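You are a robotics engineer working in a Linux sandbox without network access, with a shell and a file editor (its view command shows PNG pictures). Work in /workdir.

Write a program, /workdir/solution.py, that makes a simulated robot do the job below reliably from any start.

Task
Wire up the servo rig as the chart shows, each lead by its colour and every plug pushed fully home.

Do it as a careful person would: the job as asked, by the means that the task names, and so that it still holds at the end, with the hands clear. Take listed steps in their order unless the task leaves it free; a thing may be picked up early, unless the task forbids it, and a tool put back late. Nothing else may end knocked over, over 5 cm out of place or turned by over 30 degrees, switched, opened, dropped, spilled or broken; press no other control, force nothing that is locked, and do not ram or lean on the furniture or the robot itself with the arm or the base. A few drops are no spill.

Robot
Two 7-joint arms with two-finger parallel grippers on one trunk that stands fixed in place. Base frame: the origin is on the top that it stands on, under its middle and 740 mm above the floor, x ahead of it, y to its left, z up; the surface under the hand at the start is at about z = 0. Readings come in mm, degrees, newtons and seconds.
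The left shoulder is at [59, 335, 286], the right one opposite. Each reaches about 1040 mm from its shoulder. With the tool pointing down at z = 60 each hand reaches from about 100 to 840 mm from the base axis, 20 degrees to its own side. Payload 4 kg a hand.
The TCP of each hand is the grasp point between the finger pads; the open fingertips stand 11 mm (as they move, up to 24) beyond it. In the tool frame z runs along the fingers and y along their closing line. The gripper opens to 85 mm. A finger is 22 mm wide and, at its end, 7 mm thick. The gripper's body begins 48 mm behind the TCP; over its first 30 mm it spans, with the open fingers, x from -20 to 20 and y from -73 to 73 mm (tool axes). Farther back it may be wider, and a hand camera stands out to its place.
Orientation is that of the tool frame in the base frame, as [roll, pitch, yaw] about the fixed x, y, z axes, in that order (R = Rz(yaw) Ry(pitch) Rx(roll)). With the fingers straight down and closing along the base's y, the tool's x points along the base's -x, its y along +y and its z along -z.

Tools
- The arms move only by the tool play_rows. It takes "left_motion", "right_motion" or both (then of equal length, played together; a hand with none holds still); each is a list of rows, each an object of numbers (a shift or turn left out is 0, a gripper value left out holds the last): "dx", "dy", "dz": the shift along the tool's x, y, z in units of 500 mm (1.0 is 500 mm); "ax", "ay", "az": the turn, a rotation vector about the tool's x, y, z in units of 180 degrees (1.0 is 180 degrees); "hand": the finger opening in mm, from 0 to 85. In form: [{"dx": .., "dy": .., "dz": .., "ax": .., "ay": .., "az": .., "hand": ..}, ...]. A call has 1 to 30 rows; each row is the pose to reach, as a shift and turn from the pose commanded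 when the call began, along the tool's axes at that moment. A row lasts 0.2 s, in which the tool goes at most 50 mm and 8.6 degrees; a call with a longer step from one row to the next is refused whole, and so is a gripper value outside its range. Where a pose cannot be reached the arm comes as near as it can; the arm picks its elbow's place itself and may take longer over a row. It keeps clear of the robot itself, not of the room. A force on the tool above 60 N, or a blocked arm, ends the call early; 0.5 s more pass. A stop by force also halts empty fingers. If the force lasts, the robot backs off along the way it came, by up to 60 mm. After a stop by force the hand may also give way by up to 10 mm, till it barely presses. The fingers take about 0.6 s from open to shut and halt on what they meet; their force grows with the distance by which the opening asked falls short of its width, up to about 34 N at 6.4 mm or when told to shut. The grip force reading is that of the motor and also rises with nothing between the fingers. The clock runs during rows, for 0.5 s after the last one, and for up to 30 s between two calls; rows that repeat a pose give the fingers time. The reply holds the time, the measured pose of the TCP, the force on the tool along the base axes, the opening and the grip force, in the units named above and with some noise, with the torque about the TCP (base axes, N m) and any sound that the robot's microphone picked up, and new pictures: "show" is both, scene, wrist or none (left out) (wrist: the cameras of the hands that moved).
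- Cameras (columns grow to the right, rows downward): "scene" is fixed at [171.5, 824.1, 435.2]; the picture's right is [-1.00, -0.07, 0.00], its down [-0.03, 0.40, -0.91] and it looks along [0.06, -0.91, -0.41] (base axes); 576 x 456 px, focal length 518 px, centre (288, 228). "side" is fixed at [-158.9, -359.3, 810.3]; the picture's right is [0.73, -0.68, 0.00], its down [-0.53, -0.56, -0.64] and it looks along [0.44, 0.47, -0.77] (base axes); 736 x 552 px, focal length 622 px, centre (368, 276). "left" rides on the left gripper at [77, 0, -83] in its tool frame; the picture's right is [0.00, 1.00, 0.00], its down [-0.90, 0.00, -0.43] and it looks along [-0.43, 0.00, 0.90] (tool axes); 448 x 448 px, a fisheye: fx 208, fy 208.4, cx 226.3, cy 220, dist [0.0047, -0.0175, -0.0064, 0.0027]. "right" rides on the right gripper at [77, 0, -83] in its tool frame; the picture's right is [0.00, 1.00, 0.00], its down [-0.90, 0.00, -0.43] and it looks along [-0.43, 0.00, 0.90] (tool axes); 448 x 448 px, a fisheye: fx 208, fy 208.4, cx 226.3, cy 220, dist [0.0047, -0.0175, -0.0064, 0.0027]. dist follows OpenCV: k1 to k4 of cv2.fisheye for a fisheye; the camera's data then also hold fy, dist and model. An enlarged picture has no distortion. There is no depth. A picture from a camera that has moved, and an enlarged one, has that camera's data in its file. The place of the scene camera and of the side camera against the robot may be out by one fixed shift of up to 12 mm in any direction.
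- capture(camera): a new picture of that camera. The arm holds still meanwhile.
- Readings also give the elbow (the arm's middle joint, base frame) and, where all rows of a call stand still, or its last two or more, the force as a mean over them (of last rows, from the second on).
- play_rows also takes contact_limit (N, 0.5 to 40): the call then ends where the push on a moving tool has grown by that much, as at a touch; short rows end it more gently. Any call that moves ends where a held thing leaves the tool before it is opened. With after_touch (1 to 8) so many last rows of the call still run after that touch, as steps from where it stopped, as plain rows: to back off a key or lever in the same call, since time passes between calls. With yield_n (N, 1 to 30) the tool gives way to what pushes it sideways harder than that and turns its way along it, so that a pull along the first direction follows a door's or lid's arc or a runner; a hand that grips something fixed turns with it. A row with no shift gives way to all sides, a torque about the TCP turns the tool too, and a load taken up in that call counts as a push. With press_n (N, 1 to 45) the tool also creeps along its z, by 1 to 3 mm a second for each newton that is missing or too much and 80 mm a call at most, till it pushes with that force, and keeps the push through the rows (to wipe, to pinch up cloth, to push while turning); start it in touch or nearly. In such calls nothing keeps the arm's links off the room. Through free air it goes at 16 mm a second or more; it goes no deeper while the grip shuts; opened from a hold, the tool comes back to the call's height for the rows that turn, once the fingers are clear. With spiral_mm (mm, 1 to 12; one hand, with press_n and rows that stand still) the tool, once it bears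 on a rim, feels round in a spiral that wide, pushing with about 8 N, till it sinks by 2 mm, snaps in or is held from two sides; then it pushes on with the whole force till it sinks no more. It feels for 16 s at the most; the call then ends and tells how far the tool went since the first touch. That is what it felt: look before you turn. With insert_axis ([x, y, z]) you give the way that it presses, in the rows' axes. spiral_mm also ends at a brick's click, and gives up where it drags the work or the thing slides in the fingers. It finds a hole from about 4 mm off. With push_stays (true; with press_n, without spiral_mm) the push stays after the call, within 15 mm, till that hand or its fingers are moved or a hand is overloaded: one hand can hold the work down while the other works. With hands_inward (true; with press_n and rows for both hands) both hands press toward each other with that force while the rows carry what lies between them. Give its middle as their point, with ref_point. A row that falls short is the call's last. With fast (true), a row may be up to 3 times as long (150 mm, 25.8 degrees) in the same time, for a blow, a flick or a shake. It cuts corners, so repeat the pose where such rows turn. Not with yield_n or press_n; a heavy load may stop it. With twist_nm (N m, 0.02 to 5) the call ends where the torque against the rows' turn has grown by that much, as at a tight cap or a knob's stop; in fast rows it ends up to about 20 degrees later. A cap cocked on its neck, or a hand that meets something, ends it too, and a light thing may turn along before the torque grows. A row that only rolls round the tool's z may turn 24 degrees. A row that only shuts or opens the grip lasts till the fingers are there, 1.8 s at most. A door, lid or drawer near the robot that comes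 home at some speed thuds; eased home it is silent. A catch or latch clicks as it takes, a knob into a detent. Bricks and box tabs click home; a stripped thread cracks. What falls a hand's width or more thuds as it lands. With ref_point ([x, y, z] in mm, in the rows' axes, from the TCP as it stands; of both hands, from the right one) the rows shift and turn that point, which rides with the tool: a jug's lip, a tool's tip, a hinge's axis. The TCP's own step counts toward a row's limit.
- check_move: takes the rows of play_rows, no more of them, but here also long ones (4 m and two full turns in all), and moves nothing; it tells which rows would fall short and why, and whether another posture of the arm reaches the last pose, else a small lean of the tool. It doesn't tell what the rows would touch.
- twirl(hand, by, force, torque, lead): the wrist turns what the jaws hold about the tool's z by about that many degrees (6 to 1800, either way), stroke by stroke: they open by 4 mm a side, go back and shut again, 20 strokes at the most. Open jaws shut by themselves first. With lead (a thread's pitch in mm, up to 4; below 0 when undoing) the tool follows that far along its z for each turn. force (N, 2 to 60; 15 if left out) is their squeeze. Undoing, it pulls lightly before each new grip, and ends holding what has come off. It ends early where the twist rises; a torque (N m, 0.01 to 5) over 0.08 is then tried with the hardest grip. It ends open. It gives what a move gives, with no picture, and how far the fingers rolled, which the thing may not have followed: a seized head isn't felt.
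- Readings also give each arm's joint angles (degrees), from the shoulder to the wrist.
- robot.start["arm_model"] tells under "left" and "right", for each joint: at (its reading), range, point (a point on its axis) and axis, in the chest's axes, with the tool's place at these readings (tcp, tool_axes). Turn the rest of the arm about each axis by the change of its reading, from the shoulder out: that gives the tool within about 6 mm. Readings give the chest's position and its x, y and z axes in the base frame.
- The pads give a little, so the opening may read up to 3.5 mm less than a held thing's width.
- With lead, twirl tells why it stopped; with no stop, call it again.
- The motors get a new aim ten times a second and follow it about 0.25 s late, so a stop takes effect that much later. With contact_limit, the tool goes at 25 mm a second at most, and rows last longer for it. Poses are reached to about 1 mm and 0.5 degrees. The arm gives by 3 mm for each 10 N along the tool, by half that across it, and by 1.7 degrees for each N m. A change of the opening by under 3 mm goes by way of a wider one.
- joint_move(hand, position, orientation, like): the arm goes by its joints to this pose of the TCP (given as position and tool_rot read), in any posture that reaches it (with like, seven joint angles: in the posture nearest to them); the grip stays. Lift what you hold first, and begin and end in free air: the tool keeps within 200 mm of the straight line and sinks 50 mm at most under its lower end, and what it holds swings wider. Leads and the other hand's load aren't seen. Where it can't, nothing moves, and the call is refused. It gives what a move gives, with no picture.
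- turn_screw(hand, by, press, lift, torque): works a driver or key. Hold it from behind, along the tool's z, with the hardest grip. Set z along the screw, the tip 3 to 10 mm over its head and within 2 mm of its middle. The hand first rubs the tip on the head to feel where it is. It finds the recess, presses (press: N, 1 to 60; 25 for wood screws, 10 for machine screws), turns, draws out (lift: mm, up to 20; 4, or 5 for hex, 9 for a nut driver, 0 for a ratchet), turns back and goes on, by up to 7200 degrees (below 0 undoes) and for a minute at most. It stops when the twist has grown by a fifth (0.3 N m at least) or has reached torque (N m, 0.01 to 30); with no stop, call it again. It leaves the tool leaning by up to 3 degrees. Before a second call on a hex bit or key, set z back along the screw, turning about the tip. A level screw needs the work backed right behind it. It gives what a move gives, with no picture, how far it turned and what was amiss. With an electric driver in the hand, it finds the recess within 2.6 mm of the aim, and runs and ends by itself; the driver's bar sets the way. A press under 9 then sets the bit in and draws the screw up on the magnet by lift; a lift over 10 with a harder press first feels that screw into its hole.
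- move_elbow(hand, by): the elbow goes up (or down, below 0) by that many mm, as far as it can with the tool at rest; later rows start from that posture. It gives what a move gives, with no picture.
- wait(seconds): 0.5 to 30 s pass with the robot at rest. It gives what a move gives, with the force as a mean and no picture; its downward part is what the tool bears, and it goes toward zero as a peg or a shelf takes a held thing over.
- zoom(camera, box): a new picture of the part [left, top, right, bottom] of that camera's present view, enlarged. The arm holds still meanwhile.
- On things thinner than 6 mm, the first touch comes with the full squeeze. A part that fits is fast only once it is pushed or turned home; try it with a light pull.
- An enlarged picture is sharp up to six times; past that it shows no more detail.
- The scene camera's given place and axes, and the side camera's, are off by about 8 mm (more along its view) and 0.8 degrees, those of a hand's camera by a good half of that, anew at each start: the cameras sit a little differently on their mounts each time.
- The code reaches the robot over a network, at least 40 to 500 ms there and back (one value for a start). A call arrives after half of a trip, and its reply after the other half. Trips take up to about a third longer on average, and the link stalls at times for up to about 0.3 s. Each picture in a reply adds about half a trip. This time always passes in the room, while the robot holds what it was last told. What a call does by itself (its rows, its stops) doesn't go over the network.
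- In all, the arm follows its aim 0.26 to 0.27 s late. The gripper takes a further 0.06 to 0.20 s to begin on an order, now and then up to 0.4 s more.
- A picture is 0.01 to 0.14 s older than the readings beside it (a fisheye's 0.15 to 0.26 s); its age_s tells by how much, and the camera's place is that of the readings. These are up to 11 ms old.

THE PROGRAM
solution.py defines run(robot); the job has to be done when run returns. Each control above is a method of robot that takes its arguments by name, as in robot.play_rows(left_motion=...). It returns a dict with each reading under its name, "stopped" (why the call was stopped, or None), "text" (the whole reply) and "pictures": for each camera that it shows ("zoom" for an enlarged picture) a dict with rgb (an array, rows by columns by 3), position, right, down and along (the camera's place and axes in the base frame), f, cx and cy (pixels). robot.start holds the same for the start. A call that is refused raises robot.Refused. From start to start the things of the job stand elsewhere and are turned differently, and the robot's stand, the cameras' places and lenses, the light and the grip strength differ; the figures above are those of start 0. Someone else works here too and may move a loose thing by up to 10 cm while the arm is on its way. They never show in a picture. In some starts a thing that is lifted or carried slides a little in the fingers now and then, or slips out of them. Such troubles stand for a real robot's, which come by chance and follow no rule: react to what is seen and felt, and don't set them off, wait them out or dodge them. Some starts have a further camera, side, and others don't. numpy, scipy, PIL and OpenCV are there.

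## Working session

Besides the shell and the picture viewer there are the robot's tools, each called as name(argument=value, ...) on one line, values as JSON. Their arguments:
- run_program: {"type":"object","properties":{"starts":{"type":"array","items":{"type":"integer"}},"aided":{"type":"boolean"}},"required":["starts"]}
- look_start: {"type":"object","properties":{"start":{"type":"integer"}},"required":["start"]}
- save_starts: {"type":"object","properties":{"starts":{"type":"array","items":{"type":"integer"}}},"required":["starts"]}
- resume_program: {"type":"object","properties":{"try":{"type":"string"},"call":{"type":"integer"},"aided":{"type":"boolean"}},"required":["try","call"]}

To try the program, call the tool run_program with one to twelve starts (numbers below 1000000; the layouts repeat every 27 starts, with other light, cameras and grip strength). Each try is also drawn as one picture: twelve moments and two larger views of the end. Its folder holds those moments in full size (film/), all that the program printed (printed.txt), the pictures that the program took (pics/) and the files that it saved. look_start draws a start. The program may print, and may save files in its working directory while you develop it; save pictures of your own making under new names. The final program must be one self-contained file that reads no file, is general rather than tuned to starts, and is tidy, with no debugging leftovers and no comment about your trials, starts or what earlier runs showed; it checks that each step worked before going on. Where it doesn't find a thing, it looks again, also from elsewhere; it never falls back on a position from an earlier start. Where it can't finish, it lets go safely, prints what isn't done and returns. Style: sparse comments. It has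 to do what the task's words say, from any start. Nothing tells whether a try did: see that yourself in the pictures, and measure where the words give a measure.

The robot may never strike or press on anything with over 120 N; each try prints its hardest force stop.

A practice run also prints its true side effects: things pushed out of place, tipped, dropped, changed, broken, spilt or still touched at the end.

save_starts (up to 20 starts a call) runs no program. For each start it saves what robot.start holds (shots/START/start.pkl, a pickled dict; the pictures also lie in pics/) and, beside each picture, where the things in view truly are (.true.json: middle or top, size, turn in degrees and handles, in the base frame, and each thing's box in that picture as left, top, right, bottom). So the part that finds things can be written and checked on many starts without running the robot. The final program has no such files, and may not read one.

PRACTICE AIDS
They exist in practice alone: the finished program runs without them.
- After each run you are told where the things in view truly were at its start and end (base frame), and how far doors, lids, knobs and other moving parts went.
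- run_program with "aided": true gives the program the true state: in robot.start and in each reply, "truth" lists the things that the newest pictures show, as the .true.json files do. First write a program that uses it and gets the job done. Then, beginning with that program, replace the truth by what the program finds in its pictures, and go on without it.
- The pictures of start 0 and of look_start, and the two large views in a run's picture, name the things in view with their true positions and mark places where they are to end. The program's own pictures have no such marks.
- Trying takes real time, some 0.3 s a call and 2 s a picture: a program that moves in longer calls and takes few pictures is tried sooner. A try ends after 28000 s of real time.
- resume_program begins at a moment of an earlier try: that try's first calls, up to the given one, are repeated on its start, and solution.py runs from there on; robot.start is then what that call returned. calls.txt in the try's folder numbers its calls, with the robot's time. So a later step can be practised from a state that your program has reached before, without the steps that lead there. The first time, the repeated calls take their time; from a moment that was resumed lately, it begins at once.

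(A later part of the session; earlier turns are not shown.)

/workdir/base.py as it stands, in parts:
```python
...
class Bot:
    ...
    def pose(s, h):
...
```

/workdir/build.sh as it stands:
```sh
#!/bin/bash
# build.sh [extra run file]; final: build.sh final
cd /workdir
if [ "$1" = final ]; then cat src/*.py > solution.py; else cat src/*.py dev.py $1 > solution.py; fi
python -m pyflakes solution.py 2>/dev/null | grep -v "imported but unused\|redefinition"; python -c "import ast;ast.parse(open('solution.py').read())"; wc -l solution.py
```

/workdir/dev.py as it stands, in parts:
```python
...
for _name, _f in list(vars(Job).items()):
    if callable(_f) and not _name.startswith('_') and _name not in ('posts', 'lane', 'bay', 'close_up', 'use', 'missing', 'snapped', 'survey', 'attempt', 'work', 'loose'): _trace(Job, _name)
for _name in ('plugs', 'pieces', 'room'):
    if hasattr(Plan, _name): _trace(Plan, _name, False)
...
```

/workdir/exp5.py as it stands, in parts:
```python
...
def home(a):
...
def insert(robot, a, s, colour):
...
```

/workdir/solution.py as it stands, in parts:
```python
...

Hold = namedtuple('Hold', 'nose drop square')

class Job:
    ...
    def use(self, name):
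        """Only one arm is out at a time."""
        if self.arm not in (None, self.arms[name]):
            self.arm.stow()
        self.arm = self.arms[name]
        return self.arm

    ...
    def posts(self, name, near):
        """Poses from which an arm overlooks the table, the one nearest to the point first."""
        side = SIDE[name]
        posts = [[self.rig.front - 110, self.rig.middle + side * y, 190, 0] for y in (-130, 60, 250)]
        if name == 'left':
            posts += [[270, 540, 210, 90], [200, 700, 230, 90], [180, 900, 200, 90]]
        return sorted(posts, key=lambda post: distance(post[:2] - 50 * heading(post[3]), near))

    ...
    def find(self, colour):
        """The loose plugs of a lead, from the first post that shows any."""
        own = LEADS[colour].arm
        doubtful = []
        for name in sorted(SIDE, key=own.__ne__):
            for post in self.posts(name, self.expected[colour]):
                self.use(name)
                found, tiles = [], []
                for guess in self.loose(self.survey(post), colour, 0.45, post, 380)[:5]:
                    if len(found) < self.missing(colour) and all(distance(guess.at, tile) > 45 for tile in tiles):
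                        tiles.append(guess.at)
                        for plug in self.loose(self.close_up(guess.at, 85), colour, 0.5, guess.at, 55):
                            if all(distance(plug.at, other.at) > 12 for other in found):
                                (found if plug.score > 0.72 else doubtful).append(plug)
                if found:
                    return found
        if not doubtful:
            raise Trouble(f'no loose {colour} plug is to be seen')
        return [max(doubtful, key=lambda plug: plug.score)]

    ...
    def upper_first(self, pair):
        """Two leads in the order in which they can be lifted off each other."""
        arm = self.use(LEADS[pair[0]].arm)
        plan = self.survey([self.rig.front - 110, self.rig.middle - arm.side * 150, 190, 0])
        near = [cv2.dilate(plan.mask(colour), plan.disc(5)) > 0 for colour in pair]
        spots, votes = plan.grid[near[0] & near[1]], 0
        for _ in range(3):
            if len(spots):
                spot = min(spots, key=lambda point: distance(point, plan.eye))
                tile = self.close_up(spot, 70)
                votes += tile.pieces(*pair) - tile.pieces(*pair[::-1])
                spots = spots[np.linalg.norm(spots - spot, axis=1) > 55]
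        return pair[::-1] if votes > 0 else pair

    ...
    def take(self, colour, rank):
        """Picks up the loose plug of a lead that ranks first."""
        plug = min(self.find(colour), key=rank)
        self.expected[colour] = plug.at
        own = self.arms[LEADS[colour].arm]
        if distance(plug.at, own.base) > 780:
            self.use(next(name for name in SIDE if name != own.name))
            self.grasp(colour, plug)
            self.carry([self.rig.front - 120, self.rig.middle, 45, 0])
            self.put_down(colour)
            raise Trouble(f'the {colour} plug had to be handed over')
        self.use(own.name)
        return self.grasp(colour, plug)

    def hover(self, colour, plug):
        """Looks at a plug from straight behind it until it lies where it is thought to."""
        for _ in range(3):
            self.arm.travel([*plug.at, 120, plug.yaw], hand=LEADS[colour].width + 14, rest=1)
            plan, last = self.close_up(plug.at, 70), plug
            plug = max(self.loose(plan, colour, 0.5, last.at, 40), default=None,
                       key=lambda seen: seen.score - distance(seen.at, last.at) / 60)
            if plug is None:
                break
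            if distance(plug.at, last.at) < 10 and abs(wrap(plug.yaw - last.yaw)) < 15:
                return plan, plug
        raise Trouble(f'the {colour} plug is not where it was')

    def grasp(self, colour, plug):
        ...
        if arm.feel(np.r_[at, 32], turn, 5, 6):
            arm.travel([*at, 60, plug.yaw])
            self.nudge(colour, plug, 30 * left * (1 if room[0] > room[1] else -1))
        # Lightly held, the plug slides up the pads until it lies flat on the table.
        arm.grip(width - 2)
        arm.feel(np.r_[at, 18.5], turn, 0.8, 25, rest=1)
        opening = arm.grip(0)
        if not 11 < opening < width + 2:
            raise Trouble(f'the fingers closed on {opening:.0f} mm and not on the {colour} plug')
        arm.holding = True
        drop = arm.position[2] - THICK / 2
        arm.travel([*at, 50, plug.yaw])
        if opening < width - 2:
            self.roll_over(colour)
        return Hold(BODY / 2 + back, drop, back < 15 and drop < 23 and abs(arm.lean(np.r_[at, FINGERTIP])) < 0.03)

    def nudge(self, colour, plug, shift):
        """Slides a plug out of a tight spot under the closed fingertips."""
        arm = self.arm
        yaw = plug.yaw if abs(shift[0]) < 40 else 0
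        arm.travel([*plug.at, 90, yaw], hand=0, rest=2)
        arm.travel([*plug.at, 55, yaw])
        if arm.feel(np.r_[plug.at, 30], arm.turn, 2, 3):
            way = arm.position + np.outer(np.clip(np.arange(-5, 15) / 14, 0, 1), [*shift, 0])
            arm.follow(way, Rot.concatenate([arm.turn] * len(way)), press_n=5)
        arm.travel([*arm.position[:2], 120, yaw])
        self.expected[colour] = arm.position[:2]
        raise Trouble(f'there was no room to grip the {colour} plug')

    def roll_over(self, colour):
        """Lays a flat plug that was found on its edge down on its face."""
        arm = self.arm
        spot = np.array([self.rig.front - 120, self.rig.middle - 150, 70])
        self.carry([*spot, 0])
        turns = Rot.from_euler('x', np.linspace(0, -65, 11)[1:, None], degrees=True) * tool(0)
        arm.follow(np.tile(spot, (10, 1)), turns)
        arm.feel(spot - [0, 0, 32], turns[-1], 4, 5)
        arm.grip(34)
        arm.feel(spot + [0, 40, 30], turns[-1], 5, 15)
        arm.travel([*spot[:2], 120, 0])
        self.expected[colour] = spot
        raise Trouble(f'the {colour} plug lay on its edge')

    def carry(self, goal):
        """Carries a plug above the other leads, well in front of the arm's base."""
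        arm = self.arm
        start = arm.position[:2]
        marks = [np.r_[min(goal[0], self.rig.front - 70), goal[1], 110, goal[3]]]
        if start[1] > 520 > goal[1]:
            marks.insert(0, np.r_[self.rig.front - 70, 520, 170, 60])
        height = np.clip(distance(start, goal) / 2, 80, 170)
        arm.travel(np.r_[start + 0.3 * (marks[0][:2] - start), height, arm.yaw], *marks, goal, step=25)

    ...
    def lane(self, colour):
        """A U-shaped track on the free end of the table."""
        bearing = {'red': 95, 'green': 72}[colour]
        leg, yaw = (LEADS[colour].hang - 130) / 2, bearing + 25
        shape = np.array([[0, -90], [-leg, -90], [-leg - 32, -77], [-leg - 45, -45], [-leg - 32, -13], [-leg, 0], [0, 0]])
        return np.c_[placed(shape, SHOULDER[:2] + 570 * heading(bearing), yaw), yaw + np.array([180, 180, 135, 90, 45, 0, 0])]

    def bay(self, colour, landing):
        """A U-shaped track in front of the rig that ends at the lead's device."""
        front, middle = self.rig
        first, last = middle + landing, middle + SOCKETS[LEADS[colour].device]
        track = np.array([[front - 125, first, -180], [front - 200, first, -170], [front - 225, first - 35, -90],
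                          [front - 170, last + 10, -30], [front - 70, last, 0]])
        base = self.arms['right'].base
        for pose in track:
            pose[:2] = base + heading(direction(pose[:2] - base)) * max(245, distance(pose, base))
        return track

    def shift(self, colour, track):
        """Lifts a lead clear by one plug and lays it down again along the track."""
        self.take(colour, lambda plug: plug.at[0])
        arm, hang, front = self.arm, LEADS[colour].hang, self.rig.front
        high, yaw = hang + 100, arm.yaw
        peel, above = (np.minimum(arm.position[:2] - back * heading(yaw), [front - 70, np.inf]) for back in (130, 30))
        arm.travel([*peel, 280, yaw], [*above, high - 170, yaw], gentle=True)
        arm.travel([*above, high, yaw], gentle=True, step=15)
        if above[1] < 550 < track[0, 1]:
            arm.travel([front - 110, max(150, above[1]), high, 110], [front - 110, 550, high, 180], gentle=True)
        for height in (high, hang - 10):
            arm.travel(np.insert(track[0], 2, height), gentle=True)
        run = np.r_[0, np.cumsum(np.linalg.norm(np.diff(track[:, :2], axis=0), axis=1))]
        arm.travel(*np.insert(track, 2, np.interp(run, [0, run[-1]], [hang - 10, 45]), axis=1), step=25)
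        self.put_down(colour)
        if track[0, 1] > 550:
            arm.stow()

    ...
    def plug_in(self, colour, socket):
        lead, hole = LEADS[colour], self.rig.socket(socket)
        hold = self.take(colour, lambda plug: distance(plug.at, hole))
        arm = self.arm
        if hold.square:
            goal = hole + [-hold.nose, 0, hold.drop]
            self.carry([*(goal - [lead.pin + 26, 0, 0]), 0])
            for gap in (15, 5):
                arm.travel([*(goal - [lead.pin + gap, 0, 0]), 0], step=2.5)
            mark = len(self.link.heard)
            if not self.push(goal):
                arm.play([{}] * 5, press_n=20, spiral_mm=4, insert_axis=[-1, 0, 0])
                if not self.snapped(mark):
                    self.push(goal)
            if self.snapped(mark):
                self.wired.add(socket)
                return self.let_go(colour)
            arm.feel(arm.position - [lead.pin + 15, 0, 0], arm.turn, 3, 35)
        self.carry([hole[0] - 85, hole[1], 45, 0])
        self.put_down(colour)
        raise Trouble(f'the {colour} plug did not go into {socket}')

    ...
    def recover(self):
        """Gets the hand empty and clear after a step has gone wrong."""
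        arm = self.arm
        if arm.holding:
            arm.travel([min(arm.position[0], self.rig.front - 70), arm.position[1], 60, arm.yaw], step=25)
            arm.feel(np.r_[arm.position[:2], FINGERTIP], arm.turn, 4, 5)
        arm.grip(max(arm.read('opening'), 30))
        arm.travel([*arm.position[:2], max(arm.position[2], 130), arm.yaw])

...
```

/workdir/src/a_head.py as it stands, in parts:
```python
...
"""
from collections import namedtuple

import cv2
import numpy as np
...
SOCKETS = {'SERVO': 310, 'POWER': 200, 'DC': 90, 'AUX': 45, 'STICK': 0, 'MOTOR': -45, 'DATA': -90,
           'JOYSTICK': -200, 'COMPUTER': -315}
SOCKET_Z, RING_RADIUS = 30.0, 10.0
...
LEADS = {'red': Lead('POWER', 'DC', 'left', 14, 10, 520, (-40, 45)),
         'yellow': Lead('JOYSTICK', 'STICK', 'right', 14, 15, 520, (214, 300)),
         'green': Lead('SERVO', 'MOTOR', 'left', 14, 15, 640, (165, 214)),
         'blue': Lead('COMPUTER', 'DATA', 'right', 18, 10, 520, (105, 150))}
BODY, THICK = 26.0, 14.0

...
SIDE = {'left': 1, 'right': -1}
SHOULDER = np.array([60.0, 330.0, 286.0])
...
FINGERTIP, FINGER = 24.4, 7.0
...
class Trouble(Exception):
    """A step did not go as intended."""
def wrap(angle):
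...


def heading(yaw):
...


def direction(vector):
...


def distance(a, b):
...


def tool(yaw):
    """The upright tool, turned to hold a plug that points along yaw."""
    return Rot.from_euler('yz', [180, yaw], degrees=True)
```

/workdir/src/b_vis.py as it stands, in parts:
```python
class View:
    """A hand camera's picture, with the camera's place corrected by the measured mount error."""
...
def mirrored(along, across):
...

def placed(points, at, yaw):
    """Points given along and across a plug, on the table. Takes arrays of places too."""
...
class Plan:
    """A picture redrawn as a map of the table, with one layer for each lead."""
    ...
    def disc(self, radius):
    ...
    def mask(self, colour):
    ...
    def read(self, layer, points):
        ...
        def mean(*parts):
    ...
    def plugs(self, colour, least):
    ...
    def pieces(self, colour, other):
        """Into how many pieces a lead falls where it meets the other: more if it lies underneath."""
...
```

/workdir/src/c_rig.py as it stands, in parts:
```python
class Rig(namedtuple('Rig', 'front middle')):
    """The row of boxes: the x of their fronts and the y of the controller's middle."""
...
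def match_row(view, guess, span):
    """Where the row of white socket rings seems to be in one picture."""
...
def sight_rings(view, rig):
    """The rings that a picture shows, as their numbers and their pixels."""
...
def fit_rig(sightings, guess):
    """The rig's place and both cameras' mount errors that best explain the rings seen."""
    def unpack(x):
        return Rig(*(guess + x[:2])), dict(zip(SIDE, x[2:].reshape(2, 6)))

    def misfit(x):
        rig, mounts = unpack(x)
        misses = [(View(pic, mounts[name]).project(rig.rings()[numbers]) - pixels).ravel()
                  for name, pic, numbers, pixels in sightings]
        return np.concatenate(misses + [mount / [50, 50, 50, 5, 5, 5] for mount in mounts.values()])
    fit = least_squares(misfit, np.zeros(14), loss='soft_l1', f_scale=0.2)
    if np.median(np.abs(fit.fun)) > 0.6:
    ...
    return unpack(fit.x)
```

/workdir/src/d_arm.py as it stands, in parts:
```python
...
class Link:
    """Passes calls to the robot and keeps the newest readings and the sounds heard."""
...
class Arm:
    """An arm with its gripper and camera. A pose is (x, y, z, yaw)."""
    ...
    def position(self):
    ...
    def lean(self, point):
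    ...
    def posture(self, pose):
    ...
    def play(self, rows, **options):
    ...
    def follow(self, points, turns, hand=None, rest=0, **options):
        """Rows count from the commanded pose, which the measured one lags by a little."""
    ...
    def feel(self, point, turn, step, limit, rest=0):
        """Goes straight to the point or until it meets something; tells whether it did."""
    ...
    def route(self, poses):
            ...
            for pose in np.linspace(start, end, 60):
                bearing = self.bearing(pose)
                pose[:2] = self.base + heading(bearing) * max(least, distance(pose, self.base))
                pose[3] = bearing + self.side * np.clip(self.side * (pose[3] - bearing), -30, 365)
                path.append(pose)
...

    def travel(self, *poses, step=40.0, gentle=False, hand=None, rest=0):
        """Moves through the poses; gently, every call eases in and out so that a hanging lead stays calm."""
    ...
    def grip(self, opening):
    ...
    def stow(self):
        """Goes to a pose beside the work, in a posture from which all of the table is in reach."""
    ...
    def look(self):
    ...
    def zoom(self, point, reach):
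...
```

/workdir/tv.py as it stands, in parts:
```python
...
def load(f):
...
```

```bash
cd /workdir && grep -A5 "^> nudge" runs/024_start4/log.txt | sed 's/ J \[[^]]*\]//' | cut -c1-130 | head -28; grep -A5 "^> nudge" runs/021_start4/log.txt | sed 's/ J \[[^]]*\]//' | cut -c1-130
```

```text
> nudge blue P(416.7,-28.7/85 0.96) [-50   0]
  #99 524s r 20 [416.4 -29.3 105.3] [180.  -0.  43.] F [-0. -1. -0.] o 0.1 19.3  
  #100 530s r 22 [417.1 -28.1  90.5] [180.   0. 180.] F [ 0. -0. -1.] o 0.1 18.9  
  #101 530s r 1 [417.5 -27.8  55.8] [-180.   -0. -180.] F [-1.  0. -0.] o 0.1 19.3  
  #102 533s r 13 [416.8 -29.2  37.9] [-180.   -0. -180.] F [-2. -0.  1.] o 0.1 19.3  STOP stopped in row 12 (right hand): the forc
  #103 538s r 20 [366.4 -29.   32.5] [-180.   -0. -180.] F [ 1. -0.  1.] o 0.1 19.6  
--
> nudge blue P(404.4,-28.6/88 0.96) [-50   0]
  #113 557s r 20 [403.9 -29.7 103.1] [180.   0.  44.] F [ 1. -0.  0.] o 0.0 19.1  
  #114 562s r 22 [404.1 -28.2  89.3] [180.  -0. 180.] F [ 1. -0. -0.] o 0.0 19.0  
  #115 563s r 1 [405.5 -27.1  54.5] [-180.   -0. -180.] F [ 0. -0.  0.] o 0.0 19.1  
  #116 566s r 13 [404.8 -29.9  37.9] [-180.   -0. -180.] F [-1. -1.  1.] o 0.0 19.6  STOP stopped in row 10 (right hand): the forc
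  #117 570s r 20 [354.4 -29.9  31.1] [-180.    0. -180.] F [ 1. -1.  1.] o 0.0 19.0  
--
> nudge blue P(394.5,-29.0/89 0.95) [-50   0]
  #127 590s r 20 [395.6 -29.3 104.1] [-180.    0.   45.] F [ 0. -0. -1.] o 0.0 19.7  
  #128 595s r 22 [395.  -29.5  89.7] [180.  -0. 180.] F [ 0. -0.  0.] o 0.0 19.3  
  #129 595s r 1 [393.5 -28.   54.6] [-180.    0.  180.] F [-0. -0. -0.] o 0.0 19.6  
  #130 598s r 13 [394.9 -29.5  37.7] [-180.    0.  180.] F [0. 1. 0.] o 0.0 18.9  STOP stopped in row 11 (right hand): the force o
  #131 603s r 20 [345.2 -29.5  30.1] [-180.    0. -180.] F [0. 0. 0.] o 0.0 19.4  
> nudge red P(168.8,-16.6/95 1.00) [-29.9  -2.8]
  #35 58s l 3 [168.7 -18.7  89.4] [-180.    0.  -85.] F [-0. -1.  1.] o 0.0 17.6  
  #36 59s l 1 [168.5 -14.9  54.2] [-180.    0.  -85.] F [1. 1. 0.] o 0.0 16.9  
  #37 62s l 13 [169.1 -16.4  37.8] [-180.    0.  -85.] F [-1.  0.  1.] o 0.0 17.6  STOP stopped in row 12 (left hand): the force o
  #38 67s l 20 [140.1 -18.6  38.5] [-180.    0.  -84.] F [1. 1. 5.] o 0.0 18.0  
  #39 68s l 3 [139.  -17.9 117.7] [180.  -0. -85.] F [-1. -0.  0.] o 0.0 17.4  
```

```bash
cd /workdir && python - <<'E'
def sub(f,a,b):
    s=open(f).read(); assert s.count(a)==1,(f,a,s.count(a)); open(f,'w').write(s.replace(a,b))
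sub('src/a_head.py','''def tool(yaw):''','''def clear_of(base, radius, point):
    """The point, moved outward if it is nearer to the base than the radius."""
    return base + heading(direction(point[:2] - base)) * max(radius, distance(point, base))


def tool(yaw):''')
sub('src/d_arm.py','''                bearing = self.bearing(pose)
                pose[:2] = self.base + heading(bearing) * max(least, distance(pose, self.base))
''','''                pose[:2], bearing = clear_of(self.base, least, pose), self.bearing(pose)
''')
s=open('src/b_vis.py').read()
s+='''
    def standout(self, colour, hole):
        """How far a plug's rear shoulders lie behind their place when it is home; None if there is no plug."""
        half, gaps = LEADS[colour].width / 2, np.arange(-5, 16, 0.25)
        rears = hole[:2] - np.outer(gaps + BODY + 3.5, [1, 0])
        body, behind = (self.read(self.layers[colour], placed(mirrored(span, (half - 2.5, half - 1.5)), rears, 0)).mean(-1)
                        for span in ((0.3, 11), (-6, -0.3)))
        best = (body - behind).argmax()
        return gaps[best] if body[best] > 0.6 and body[best] - behind[best] > 0.3 else None
'''
open('src/b_vis.py','w').write(s)
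sub('src/c_rig.py','''    fit = least_squares(misfit,''','''    for name in SIDE:
        if len({k for seer, _, numbers, _ in sightings if seer == name for k in numbers}) < 6:
            raise Trouble(f'the {name} camera saw too few sockets')
    fit = least_squares(misfit,''')
E
cat > src/e_job.py <<'E'


Hold = namedtuple('Hold', 'nose drop square')


class Job:
    def __init__(self, robot):
        self.link = Link(robot)
        self.arms = {name: Arm(self.link, name) for name in SIDE}
        self.rig, self.arm, self.aside = None, None, np.zeros(4)
        self.wired, self.expected = set(), {}

    def use(self, name):
        """Only one arm is out at a time."""
        if self.arm not in (None, self.arms[name]):
            self.arm.stow()
        self.arm = self.arms[name]
        return self.arm

    def prepare(self):
        for self.arm in self.arms.values():
            x, y, z = self.arm.position
            self.arm.travel([min(x, 330), y, max(z, 260), 0], [300, self.arm.side * 330, 260, self.arm.side * 20])
            self.arm.stow()
        return True

    # Looking

    def calibrate(self):
        """Finds the rig, and how the hand cameras sit, from the socket rings seen by both."""
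        self.use('right').travel(self.aside + [290, 0, 190, 0], hand=85, rest=1)
        guess, sightings = match_row(self.arm.look(), Rig(430, 0), 150), []
        for name in ('right', 'left'):
            arm = self.use(name)
            for back, across, height, yaw in [(100, 190, 130, 0), (100, 60, 110, 90), (90, -40, 110, -35), (110, 0, 190, 0)]:
                post = [guess.front - back, guess.middle + arm.side * across, height, arm.side * yaw]
                arm.travel(self.aside + post, hand=85, rest=1)
                view = arm.look()
                sightings.append((name, view.pic, *sight_rings(view, match_row(view, guess, 18))))
        self.rig, mounts = fit_rig(sightings, guess)
        for name, mount in mounts.items():
            self.arms[name].mount = mount
        return True

    def posts(self, name, near):
        """Poses from which an arm overlooks the table, the one nearest to the point first."""
        side = SIDE[name]
        posts = [[self.rig.front - 110, self.rig.middle + side * y, 190, 0] for y in (-130, 60, 250)]
        if name == 'left':
            posts += [[270, 540, 210, 90], [200, 700, 230, 90], [180, 900, 200, 90]]
        return sorted(posts, key=lambda post: distance(post[:2] - 50 * heading(post[3]), near))

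    def survey(self, post):
        self.arm.travel(self.aside + post, hand=50, rest=1)
        view = self.arm.look()
        return Plan(view, self.rig, view.eye, 340)

    def close_up(self, point, reach, height=THICK / 2):
        return Plan(self.arm.zoom(point, reach), self.rig, point, reach, height)

    def loose(self, plan, colour, least, centre, reach):
        return [plug for plug in plan.plugs(colour, least) if distance(plug.at, centre) < reach
                and all(distance(plug.at, self.rig.socket(socket)) > 28 for socket in self.wired)]

    def find(self, colour):
        """The loose plugs of a lead, from the first post that shows any."""
        lead, doubtful = LEADS[colour], []
        missing = len({lead.device, lead.port} - self.wired)
        for name in sorted(SIDE, key=lead.arm.__ne__):
            for post in self.posts(name, self.expected[colour]):
                self.use(name)
                found, tiles = [], []
                for guess in self.loose(self.survey(post), colour, 0.45, post, 380)[:5]:
                    if len(found) < missing and all(distance(guess.at, tile) > 45 for tile in tiles):
                        tiles.append(guess.at)
                        for plug in self.loose(self.close_up(guess.at, 85), colour, 0.5, guess.at, 55):
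                            if all(distance(plug.at, other.at) > 12 for other in found):
                                (found if plug.score > 0.72 else doubtful).append(plug)
                if found:
                    return found
        if not doubtful:
            raise Trouble(f'no loose {colour} plug is to be seen')
        return [max(doubtful, key=lambda plug: plug.score)]

    def upper_first(self, pair):
        """Two leads in the order in which they can be lifted off each other."""
        arm = self.use(LEADS[pair[0]].arm)
        plan = self.survey([self.rig.front - 110, self.rig.middle - arm.side * 150, 190, 0])
        near = [cv2.dilate(plan.mask(colour), plan.disc(5)) > 0 for colour in pair]
        spots, votes = plan.grid[near[0] & near[1]], 0
        for _ in range(3):
            if len(spots):
                spot = min(spots, key=lambda point: distance(point, plan.eye))
                tile = self.close_up(spot, 70)
                votes += tile.pieces(*pair) - tile.pieces(*pair[::-1])
                spots = spots[np.linalg.norm(spots - spot, axis=1) > 55]
        return pair[::-1] if votes > 0 else pair

    # Handling plugs

    def take(self, colour, rank):
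        """Picks up the loose plug of a lead that ranks first."""
        plug = min(self.find(colour), key=rank)
        self.expected[colour] = plug.at
        own = self.arms[LEADS[colour].arm]
        if distance(plug.at, own.base) > 780:
            self.use(next(name for name in SIDE if name != own.name))
            self.grasp(colour, plug)
            self.lay(colour, [self.rig.front - 120, self.rig.middle])
            raise Trouble(f'the {colour} plug had to be handed over')
        self.use(own.name)
        return self.grasp(colour, plug)

    def hover(self, colour, plug):
        """Looks at a plug from straight behind it until it lies where it is thought to."""
        for _ in range(3):
            self.arm.travel([*plug.at, 120, plug.yaw], hand=LEADS[colour].width + 14, rest=1)
            plan, last = self.close_up(plug.at, 70), plug
            plug = max(self.loose(plan, colour, 0.5, last.at, 40), default=None,
                       key=lambda seen: seen.score - distance(seen.at, last.at) / 60)
            if plug is None:
                break
            if distance(plug.at, last.at) < 10 and abs(wrap(plug.yaw - last.yaw)) < 15:
                return plan, plug
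        raise Trouble(f'the {colour} plug is not where it was')

    def grasp(self, colour, plug):
        arm, width, (front, middle) = self.arm, LEADS[colour].width, self.rig
        plan, plug = self.hover(colour, plug)
        ahead, left = heading(plug.yaw), heading(plug.yaw + 90)
        if abs(plug.at[1] - middle) < 420 and plug.at[0] + np.abs(ahead) @ [14, width / 2 + 42] > front:
            self.nudge(colour, [min(plug.at[0] + 28, front - 14), plug.at[1]], 0, [-60, 0])
        for back in (4, 10, 17):
            room = plan.room(colour, plug, back)
            away = 30 * left * (1 if room[0] > room[1] else -1)
            if room.min() >= FINGER + 2:
                break
        else:
            self.nudge(colour, plug.at, plug.yaw, away)
        gaps = (room - FINGER) / 2
        at = plug.at - back * ahead + left * (gaps[0] - gaps[1]) / 2
        arm.travel([*at, 55, plug.yaw], hand=width + gaps.sum(), rest=1)
        turn = arm.posture(np.r_[at, FINGERTIP, plug.yaw])
        if arm.feel(np.r_[at, 32], turn, 5, 6):
            arm.travel([*at, 60, plug.yaw])
            self.nudge(colour, plug.at, plug.yaw, away)
        # Lightly held, the plug slides up the pads until it lies flat on the table.
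        arm.grip(width - 2)
        arm.feel(np.r_[at, 18.5], turn, 0.8, 25, rest=1)
        opening = arm.grip(0)
        if not 11 < opening < width + 2:
            raise Trouble(f'the fingers closed on {opening:.0f} mm and not on the {colour} plug')
        arm.holding = True
        drop = arm.position[2] - THICK / 2
        arm.travel([*at, 50, plug.yaw])
        if opening < width - 2:
            self.roll_over(colour)
        return Hold(BODY / 2 + back, drop, back < 15 and drop < 23 and abs(arm.lean(np.r_[at, FINGERTIP])) < 0.03)

    def nudge(self, colour, at, yaw, shift):
        """Slides a plug out of a tight spot with the closed fingertips."""
        arm = self.arm
        arm.travel([*at, 120, yaw], hand=0, rest=2)
        arm.travel([*at, 55, yaw])
        if arm.feel(np.r_[at, 20], arm.turn, 2, 3):
            way = arm.position + np.outer(np.clip(np.arange(-5, 15) / 14, 0, 1), [*shift, 0])
            arm.follow(way, Rot.concatenate([arm.turn] * len(way)), press_n=5)
        arm.travel([*arm.position[:2], 120, yaw])
        self.expected[colour] = arm.position[:2]
        raise Trouble(f'there was no room to grip the {colour} plug')

    def roll_over(self, colour):
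        """Lays down a flat plug that was on its edge, first bending its cable so that it stays on its face."""
        arm = self.arm
        spot = np.array([self.rig.front - 120, self.rig.middle - 150, 50])
        top = spot + [-80, 0, 250]
        arm.travel([*top, 0], step=25)
        bends = np.interp(np.arange(30), [-1, 8, 20, 29], [0, 60, 60, 0])
        arm.follow(np.tile(top, (30, 1)), Rot.from_euler('y', bends[:, None], degrees=True) * tool(0))
        arm.travel([*spot, 0], step=20)
        rolls = np.linspace(-4, -45, 11)
        arm.follow(np.linspace(spot, spot - [0, 0, 16], 11), Rot.from_euler('x', rolls[:, None], degrees=True) * tool(0))
        arm.grip(34)
        arm.travel([*spot[:2], 130, 0])
        self.expected[colour] = spot
        raise Trouble(f'the {colour} plug lay on its edge')

    def carry(self, goal):
        """Carries a plug above the other leads, well in front of the arm's base."""
        arm = self.arm
        start = arm.position[:2]
        marks = [np.r_[min(goal[0], self.rig.front - 70), goal[1], 110, 0]]
        if start[1] > 520 > goal[1]:
            marks.insert(0, np.r_[self.rig.front - 70, 520, 170, 60])
        height = np.clip(distance(start, goal) / 2, 80, 170)
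        arm.travel(np.r_[start + 0.3 * (marks[0][:2] - start), height, arm.yaw], *marks, np.r_[goal, 0], step=25)

    def put_down(self, colour):
        arm = self.arm
        at = arm.position[:2]
        arm.feel(np.r_[at, FINGERTIP], arm.turn, 4, 5)
        arm.grip(LEADS[colour].width + 14)
        self.expected[colour] = at
        arm.travel([*at, 120, arm.yaw])

    def lay(self, colour, spot):
        self.carry([*spot, 45])
        self.put_down(colour)

    # Moving whole leads

    def lane(self, colour):
        """A U-shaped track on the free end of the table."""
        bearing = {'red': 95, 'green': 72}[colour]
        leg, yaw = (LEADS[colour].hang - 130) / 2, bearing + 25
        shape = np.array([[0, -90], [-leg, -90], [-leg - 32, -77], [-leg - 45, -45], [-leg - 32, -13], [-leg, 0], [0, 0]])
        return np.c_[placed(shape, SHOULDER[:2] + 570 * heading(bearing), yaw), yaw + np.array([180, 180, 135, 90, 45, 0, 0])]

    def bay(self, colour, landing):
        """A U-shaped track in front of the rig that ends at the lead's device."""
        front, middle = self.rig
        first, last = middle + landing, middle + SOCKETS[LEADS[colour].device]
        track = np.array([[front - 125, first, -180], [front - 200, first, -170], [front - 225, first - 35, -90],
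                          [front - 170, last + 10, -30], [front - 70, last, 0]])
        track[:, :2] = [clear_of(self.arms['right'].base, 245, pose) for pose in track]
        return track

    def shift(self, colour, track):
        """Lifts a lead clear by one plug and lays it down again along the track."""
        self.take(colour, lambda plug: plug.at[0])
        arm, hang, front = self.arm, LEADS[colour].hang, self.rig.front
        high, yaw = hang + 100, arm.yaw
        peel, above = (np.minimum(arm.position[:2] - back * heading(yaw), [front - 70, np.inf]) for back in (130, 30))
        for other in self.arms.values():
            peel, above = (clear_of(other.base, 210, point) for point in (peel, above))
        arm.travel([*peel, 280, yaw], [*above, high - 170, yaw], gentle=True)
        arm.travel([*above, high, yaw], gentle=True, step=15)
        if above[1] < 550 < track[0, 1]:
            arm.travel([front - 110, max(150, above[1]), high, 110], [front - 110, 550, high, 180], gentle=True)
        for height in (high, hang - 10):
            arm.travel(np.insert(track[0], 2, height), gentle=True)
        run = np.r_[0, np.cumsum(np.linalg.norm(np.diff(track[:, :2], axis=0), axis=1))]
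        arm.travel(*np.insert(track, 2, np.interp(run, [0, run[-1]], [hang - 10, 45]), axis=1), step=25)
        self.put_down(colour)
        if track[0, 1] > 550:
            arm.stow()

    # Plugging in

    def snapped(self, mark):
        sounds = self.link.heard[mark:]
        return sounds.rfind('snap') > sounds.rfind('pop')

    def push(self, goal):
        """Pushes the held plug home, feeling for the hole if need be; tells whether it snapped in."""
        arm, mark = self.arm, len(self.link.heard)
        arm.feel(goal + [14, 0, 0], tool(0), 2, 20)
        if not self.snapped(mark):
            arm.play([{}] * 5, press_n=20, spiral_mm=4, insert_axis=[-1, 0, 0])
            arm.feel(np.r_[goal[0] + 14, arm.position[1:]], arm.turn, 2, 20)
        return self.snapped(mark)

    def let_go(self, colour):
        arm = self.arm
        arm.grip(LEADS[colour].width + 14)
        x, y, z = arm.position
        arm.travel([x - 3, y, z + 40, 0], [self.rig.front - 70, y, 140, 0])

    def plug_in(self, colour, socket):
        lead, hole = LEADS[colour], self.rig.socket(socket)
        hold = self.take(colour, lambda plug: distance(plug.at, hole))
        arm = self.arm
        if hold.square:
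            goal = hole + [-hold.nose, 0, hold.drop]
            self.carry(goal - [lead.pin + 26, 0, 0])
            for gap in (15, 5):
                arm.travel([*(goal - [lead.pin + gap, 0, 0]), 0], step=2.5)
            if self.push(goal):
                self.wired.add(socket)
                return self.let_go(colour)
            arm.feel(arm.position - [lead.pin + 15, 0, 0], arm.turn, 3, 35)
        self.lay(colour, hole[:2] - [85, 0])
        raise Trouble(f'the {colour} plug did not go into {socket}')

    def inspect(self, colour, socket):
        """Looks whether a socket holds its plug, and pushes home one that stands out."""
        arm, hole = self.use(LEADS[colour].arm), self.rig.socket(socket)
        for shift in (0, 15):
            arm.travel([hole[0] - 30, hole[1] + shift, 140, 0], hand=LEADS[colour].width + 14, rest=1)
            gap = self.close_up(hole - [20, 0, 0], 60, SOCKET_Z).standout(colour, hole)
            if gap is not None and gap < 2.5:
                self.wired.add(socket)
                return True
        self.wired.discard(socket)
        if gap is None:
            return False
        goal = hole + [-BODY / 2 - 4, 0, FINGERTIP - THICK / 2]
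        arm.travel([goal[0] - gap, goal[1], 85, 0], rest=1)
        if not arm.feel(goal - [gap, 0, 0], tool(0), 4, 6):
            if arm.grip(0) < 11:
                self.let_go(colour)
                return False
            arm.feel(goal + [14, 0, 0], tool(0), 2, 25)
        self.let_go(colour)
        raise Trouble(f'the {colour} plug stood out of {socket}')

    # The whole job

    def recover(self):
        """Gets the hand empty and clear after a step has gone wrong."""
        arm = self.arm
        with suppress(Trouble):
            if arm.holding:
                spot = np.minimum(arm.position[:2], [self.rig.front - 70, np.inf])
                for other in self.arms.values():
                    spot = clear_of(other.base, 245, spot)
                arm.travel([*spot, max(arm.position[2], 60), arm.yaw], [*spot, 60, arm.yaw], step=25)
                arm.feel(np.r_[spot, FINGERTIP], arm.turn, 4, 5)
        with suppress(Trouble):
            arm.grip(max(arm.read('opening'), 30))
            arm.travel([*arm.position[:2], max(arm.position[2], 130), arm.yaw])

    def attempt(self, step, *arguments, tries=8):
        """Repeats a step until it works, each time looking from a slightly different place."""
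        for k in range(tries):
            self.aside = np.r_[25 * min(k, 1) * heading(137 * k), 0, 0]
            try:
                return step(*arguments)
            except Trouble as trouble:
                self.recover()
                if k == tries - 1:
                    print(f'Gave up a step: {trouble}.')

    def wire(self):
        for colour, lead in LEADS.items():
            self.expected[colour] = [250, self.rig.middle - 100 * SIDE[lead.arm]]
        left, right = ('green', 'red'), ('blue', 'yellow')
        for colour in self.attempt(self.upper_first, left) or left:
            self.attempt(self.shift, colour, self.lane(colour))
        for colour, landing in zip(self.attempt(self.upper_first, right) or right, (-130, -40)):
            self.attempt(self.shift, colour, self.bay(colour, landing))
            self.attempt(self.plug_in, colour, LEADS[colour].device)
        for colour in right:
            self.expected[colour] = [self.rig.front - 100, self.rig.middle - 90]
            self.attempt(self.plug_in, colour, LEADS[colour].port)
        for colour in left:
            for socket in (LEADS[colour].device, LEADS[colour].port):
                self.attempt(self.plug_in, colour, socket)

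    def open_sockets(self):
        return [(colour, socket) for colour, socket in WIRING if not self.attempt(self.inspect, colour, socket, tries=3)]

    def work(self):
        """Does the job and returns the connections that are still missing."""
        if not (self.attempt(self.prepare, tries=3) and self.attempt(self.calibrate, tries=4)):
            return WIRING
        self.wire()
        missing = self.open_sockets()
        for _ in range(2):
            if missing:
                for colour, socket in missing:
                    if socket not in self.wired:
                        self.attempt(self.plug_in, colour, socket)
                missing = self.open_sockets()
        return missing


def run(robot):
    job = Job(robot)
    missing = job.work()
    job.attempt(job.arm.stow, tries=2)
    for colour, socket in missing:
        print(f'Not done: the {colour} plug is not home in {socket}.')
    if not missing:
        print('All eight plugs are home.')
E
python - <<'E'
def sub(f,a,b):
    s=open(f).read(); assert s.count(a)==1,(f,a,s.count(a)); open(f,'w').write(s.replace(a,b))
import os; os.chdir('/workdir')
sub('src/a_head.py','from collections import namedtuple\n','from collections import namedtuple\nfrom contextlib import suppress\n')
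sub('src/a_head.py','BODY, THICK =','''WIRING = [(colour, socket) for colour in ('red', 'green', 'yellow', 'blue')
          for socket in (LEADS[colour].device, LEADS[colour].port)]
BODY, THICK =''')
sub('dev.py',"'work', 'loose')","'work', 'loose', 'wire')")
sub('dev.py',"('plugs', 'pieces', 'room')","('plugs', 'pieces', 'room', 'standout')")
E
cat > ts.py <<'E'
exec(open('/workdir/tv.py').read())
for r in sys.argv[1:]:
    fs=sorted(glob.glob(f'runs/{r}/k*.pkl'))[-8:]; out=[]
    for f,(c,s) in zip(fs,WIRING):
        k=pickle.load(open(f,'rb')); v=View(k['pic'],k['mount']); rig=Rig(*k['rig']); h=rig.socket(s)
        P=Plan(v,rig,h-[20,0,0],60,height=30)
        out.append(f"{P.standout(c,h)}/{P.standout(c,h+[5,0,0])}/{P.standout(c,h+[0,22,0])}")
    print(r,*out)
E
python ts.py 021_start{15,12,14,18,22,23,25,3,5}; ./build.sh
```

```text
021_start15 0.0/5.0/None 0.5/5.5/None 0.25/5.25/None -0.75/4.25/None -0.25/4.75/None -0.5/4.5/None -0.25/4.75/None 0.5/5.5/None
021_start12 -0.5/4.5/None -0.5/4.5/None -1.0/4.0/None -1.25/3.75/None -0.5/4.5/None -0.25/4.75/None -0.25/4.75/None -1.0/4.0/None
021_start14 0.0/5.0/None 0.25/5.25/None -0.5/4.5/None 0.0/5.0/None 0.0/5.0/None -0.25/4.75/None -0.25/4.75/None -0.5/4.5/None
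021_start18 0.0/5.0/None 0.25/5.25/None 0.0/5.0/None 0.0/5.0/None 0.25/5.25/None 0.0/5.0/None 0.0/5.0/None -0.25/4.75/None
021_start22 -0.5/4.5/None -0.5/4.5/None -0.75/4.25/None -0.25/4.75/None -0.25/4.75/None -0.5/4.5/None -0.25/4.75/None -0.25/4.75/None
021_start23 0.0/5.0/None 0.25/5.25/None 0.0/5.0/None 0.0/5.0/None -0.75/4.25/None -0.75/4.25/None -1.0/4.0/None -1.0/4.0/None
021_start25 -0.25/4.75/None 0.0/5.0/None 0.25/5.25/None -0.75/4.25/None 0.25/5.25/None 0.25/5.25/None -0.25/4.75/None 0.0/5.0/None
021_start3 0.0/5.0/None 0.0/5.0/None 0.0/5.0/None -0.25/4.75/None -0.25/4.75/None -0.25/4.75/None -1.0/4.0/None -0.75/4.25/None
021_start5 0.5/5.5/None 0.75/5.75/None 0.5/5.5/None 0.25/5.25/None -0.5/4.5/None -0.5/4.5/None -1.0/4.0/None -0.25/4.75/None
901 solution.py
```

```bash
cd /workdir && python - <<'E'
def sub(f,a,b):
    s=open(f).read(); assert s.count(a)==1,(f,a,s.count(a)); open(f,'w').write(s.replace(a,b))
sub('src/e_job.py','''                    if socket not in self.wired:
                        self.attempt(self.plug_in, colour, socket)
''','''                    self.attempt(self.plug_in, colour, socket)
''')
sub('src/e_job.py','''        lead, hole = LEADS[colour], self.rig.socket(socket)
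        hold =''','''        if socket in self.wired:
            return
        lead, hole = LEADS[colour], self.rig.socket(socket)
        hold =''')
sub('src/e_job.py','''                self.wired.add(socket)
                return self.let_go(colour)
''','''                self.wired.add(socket)
                self.let_go(colour)
                return
''')
sub('src/e_job.py','gap < 2.5','gap < 2')
E
./build.sh; python -c "print([l+27*(100+i) for i,l in enumerate([4,9,1,2,6,7,13,16,17,19,20,21])])"
```

```text
903 solution.py
[2704, 2736, 2755, 2783, 2814, 2842, 2875, 2905, 2933, 2962, 2990, 3018]
```

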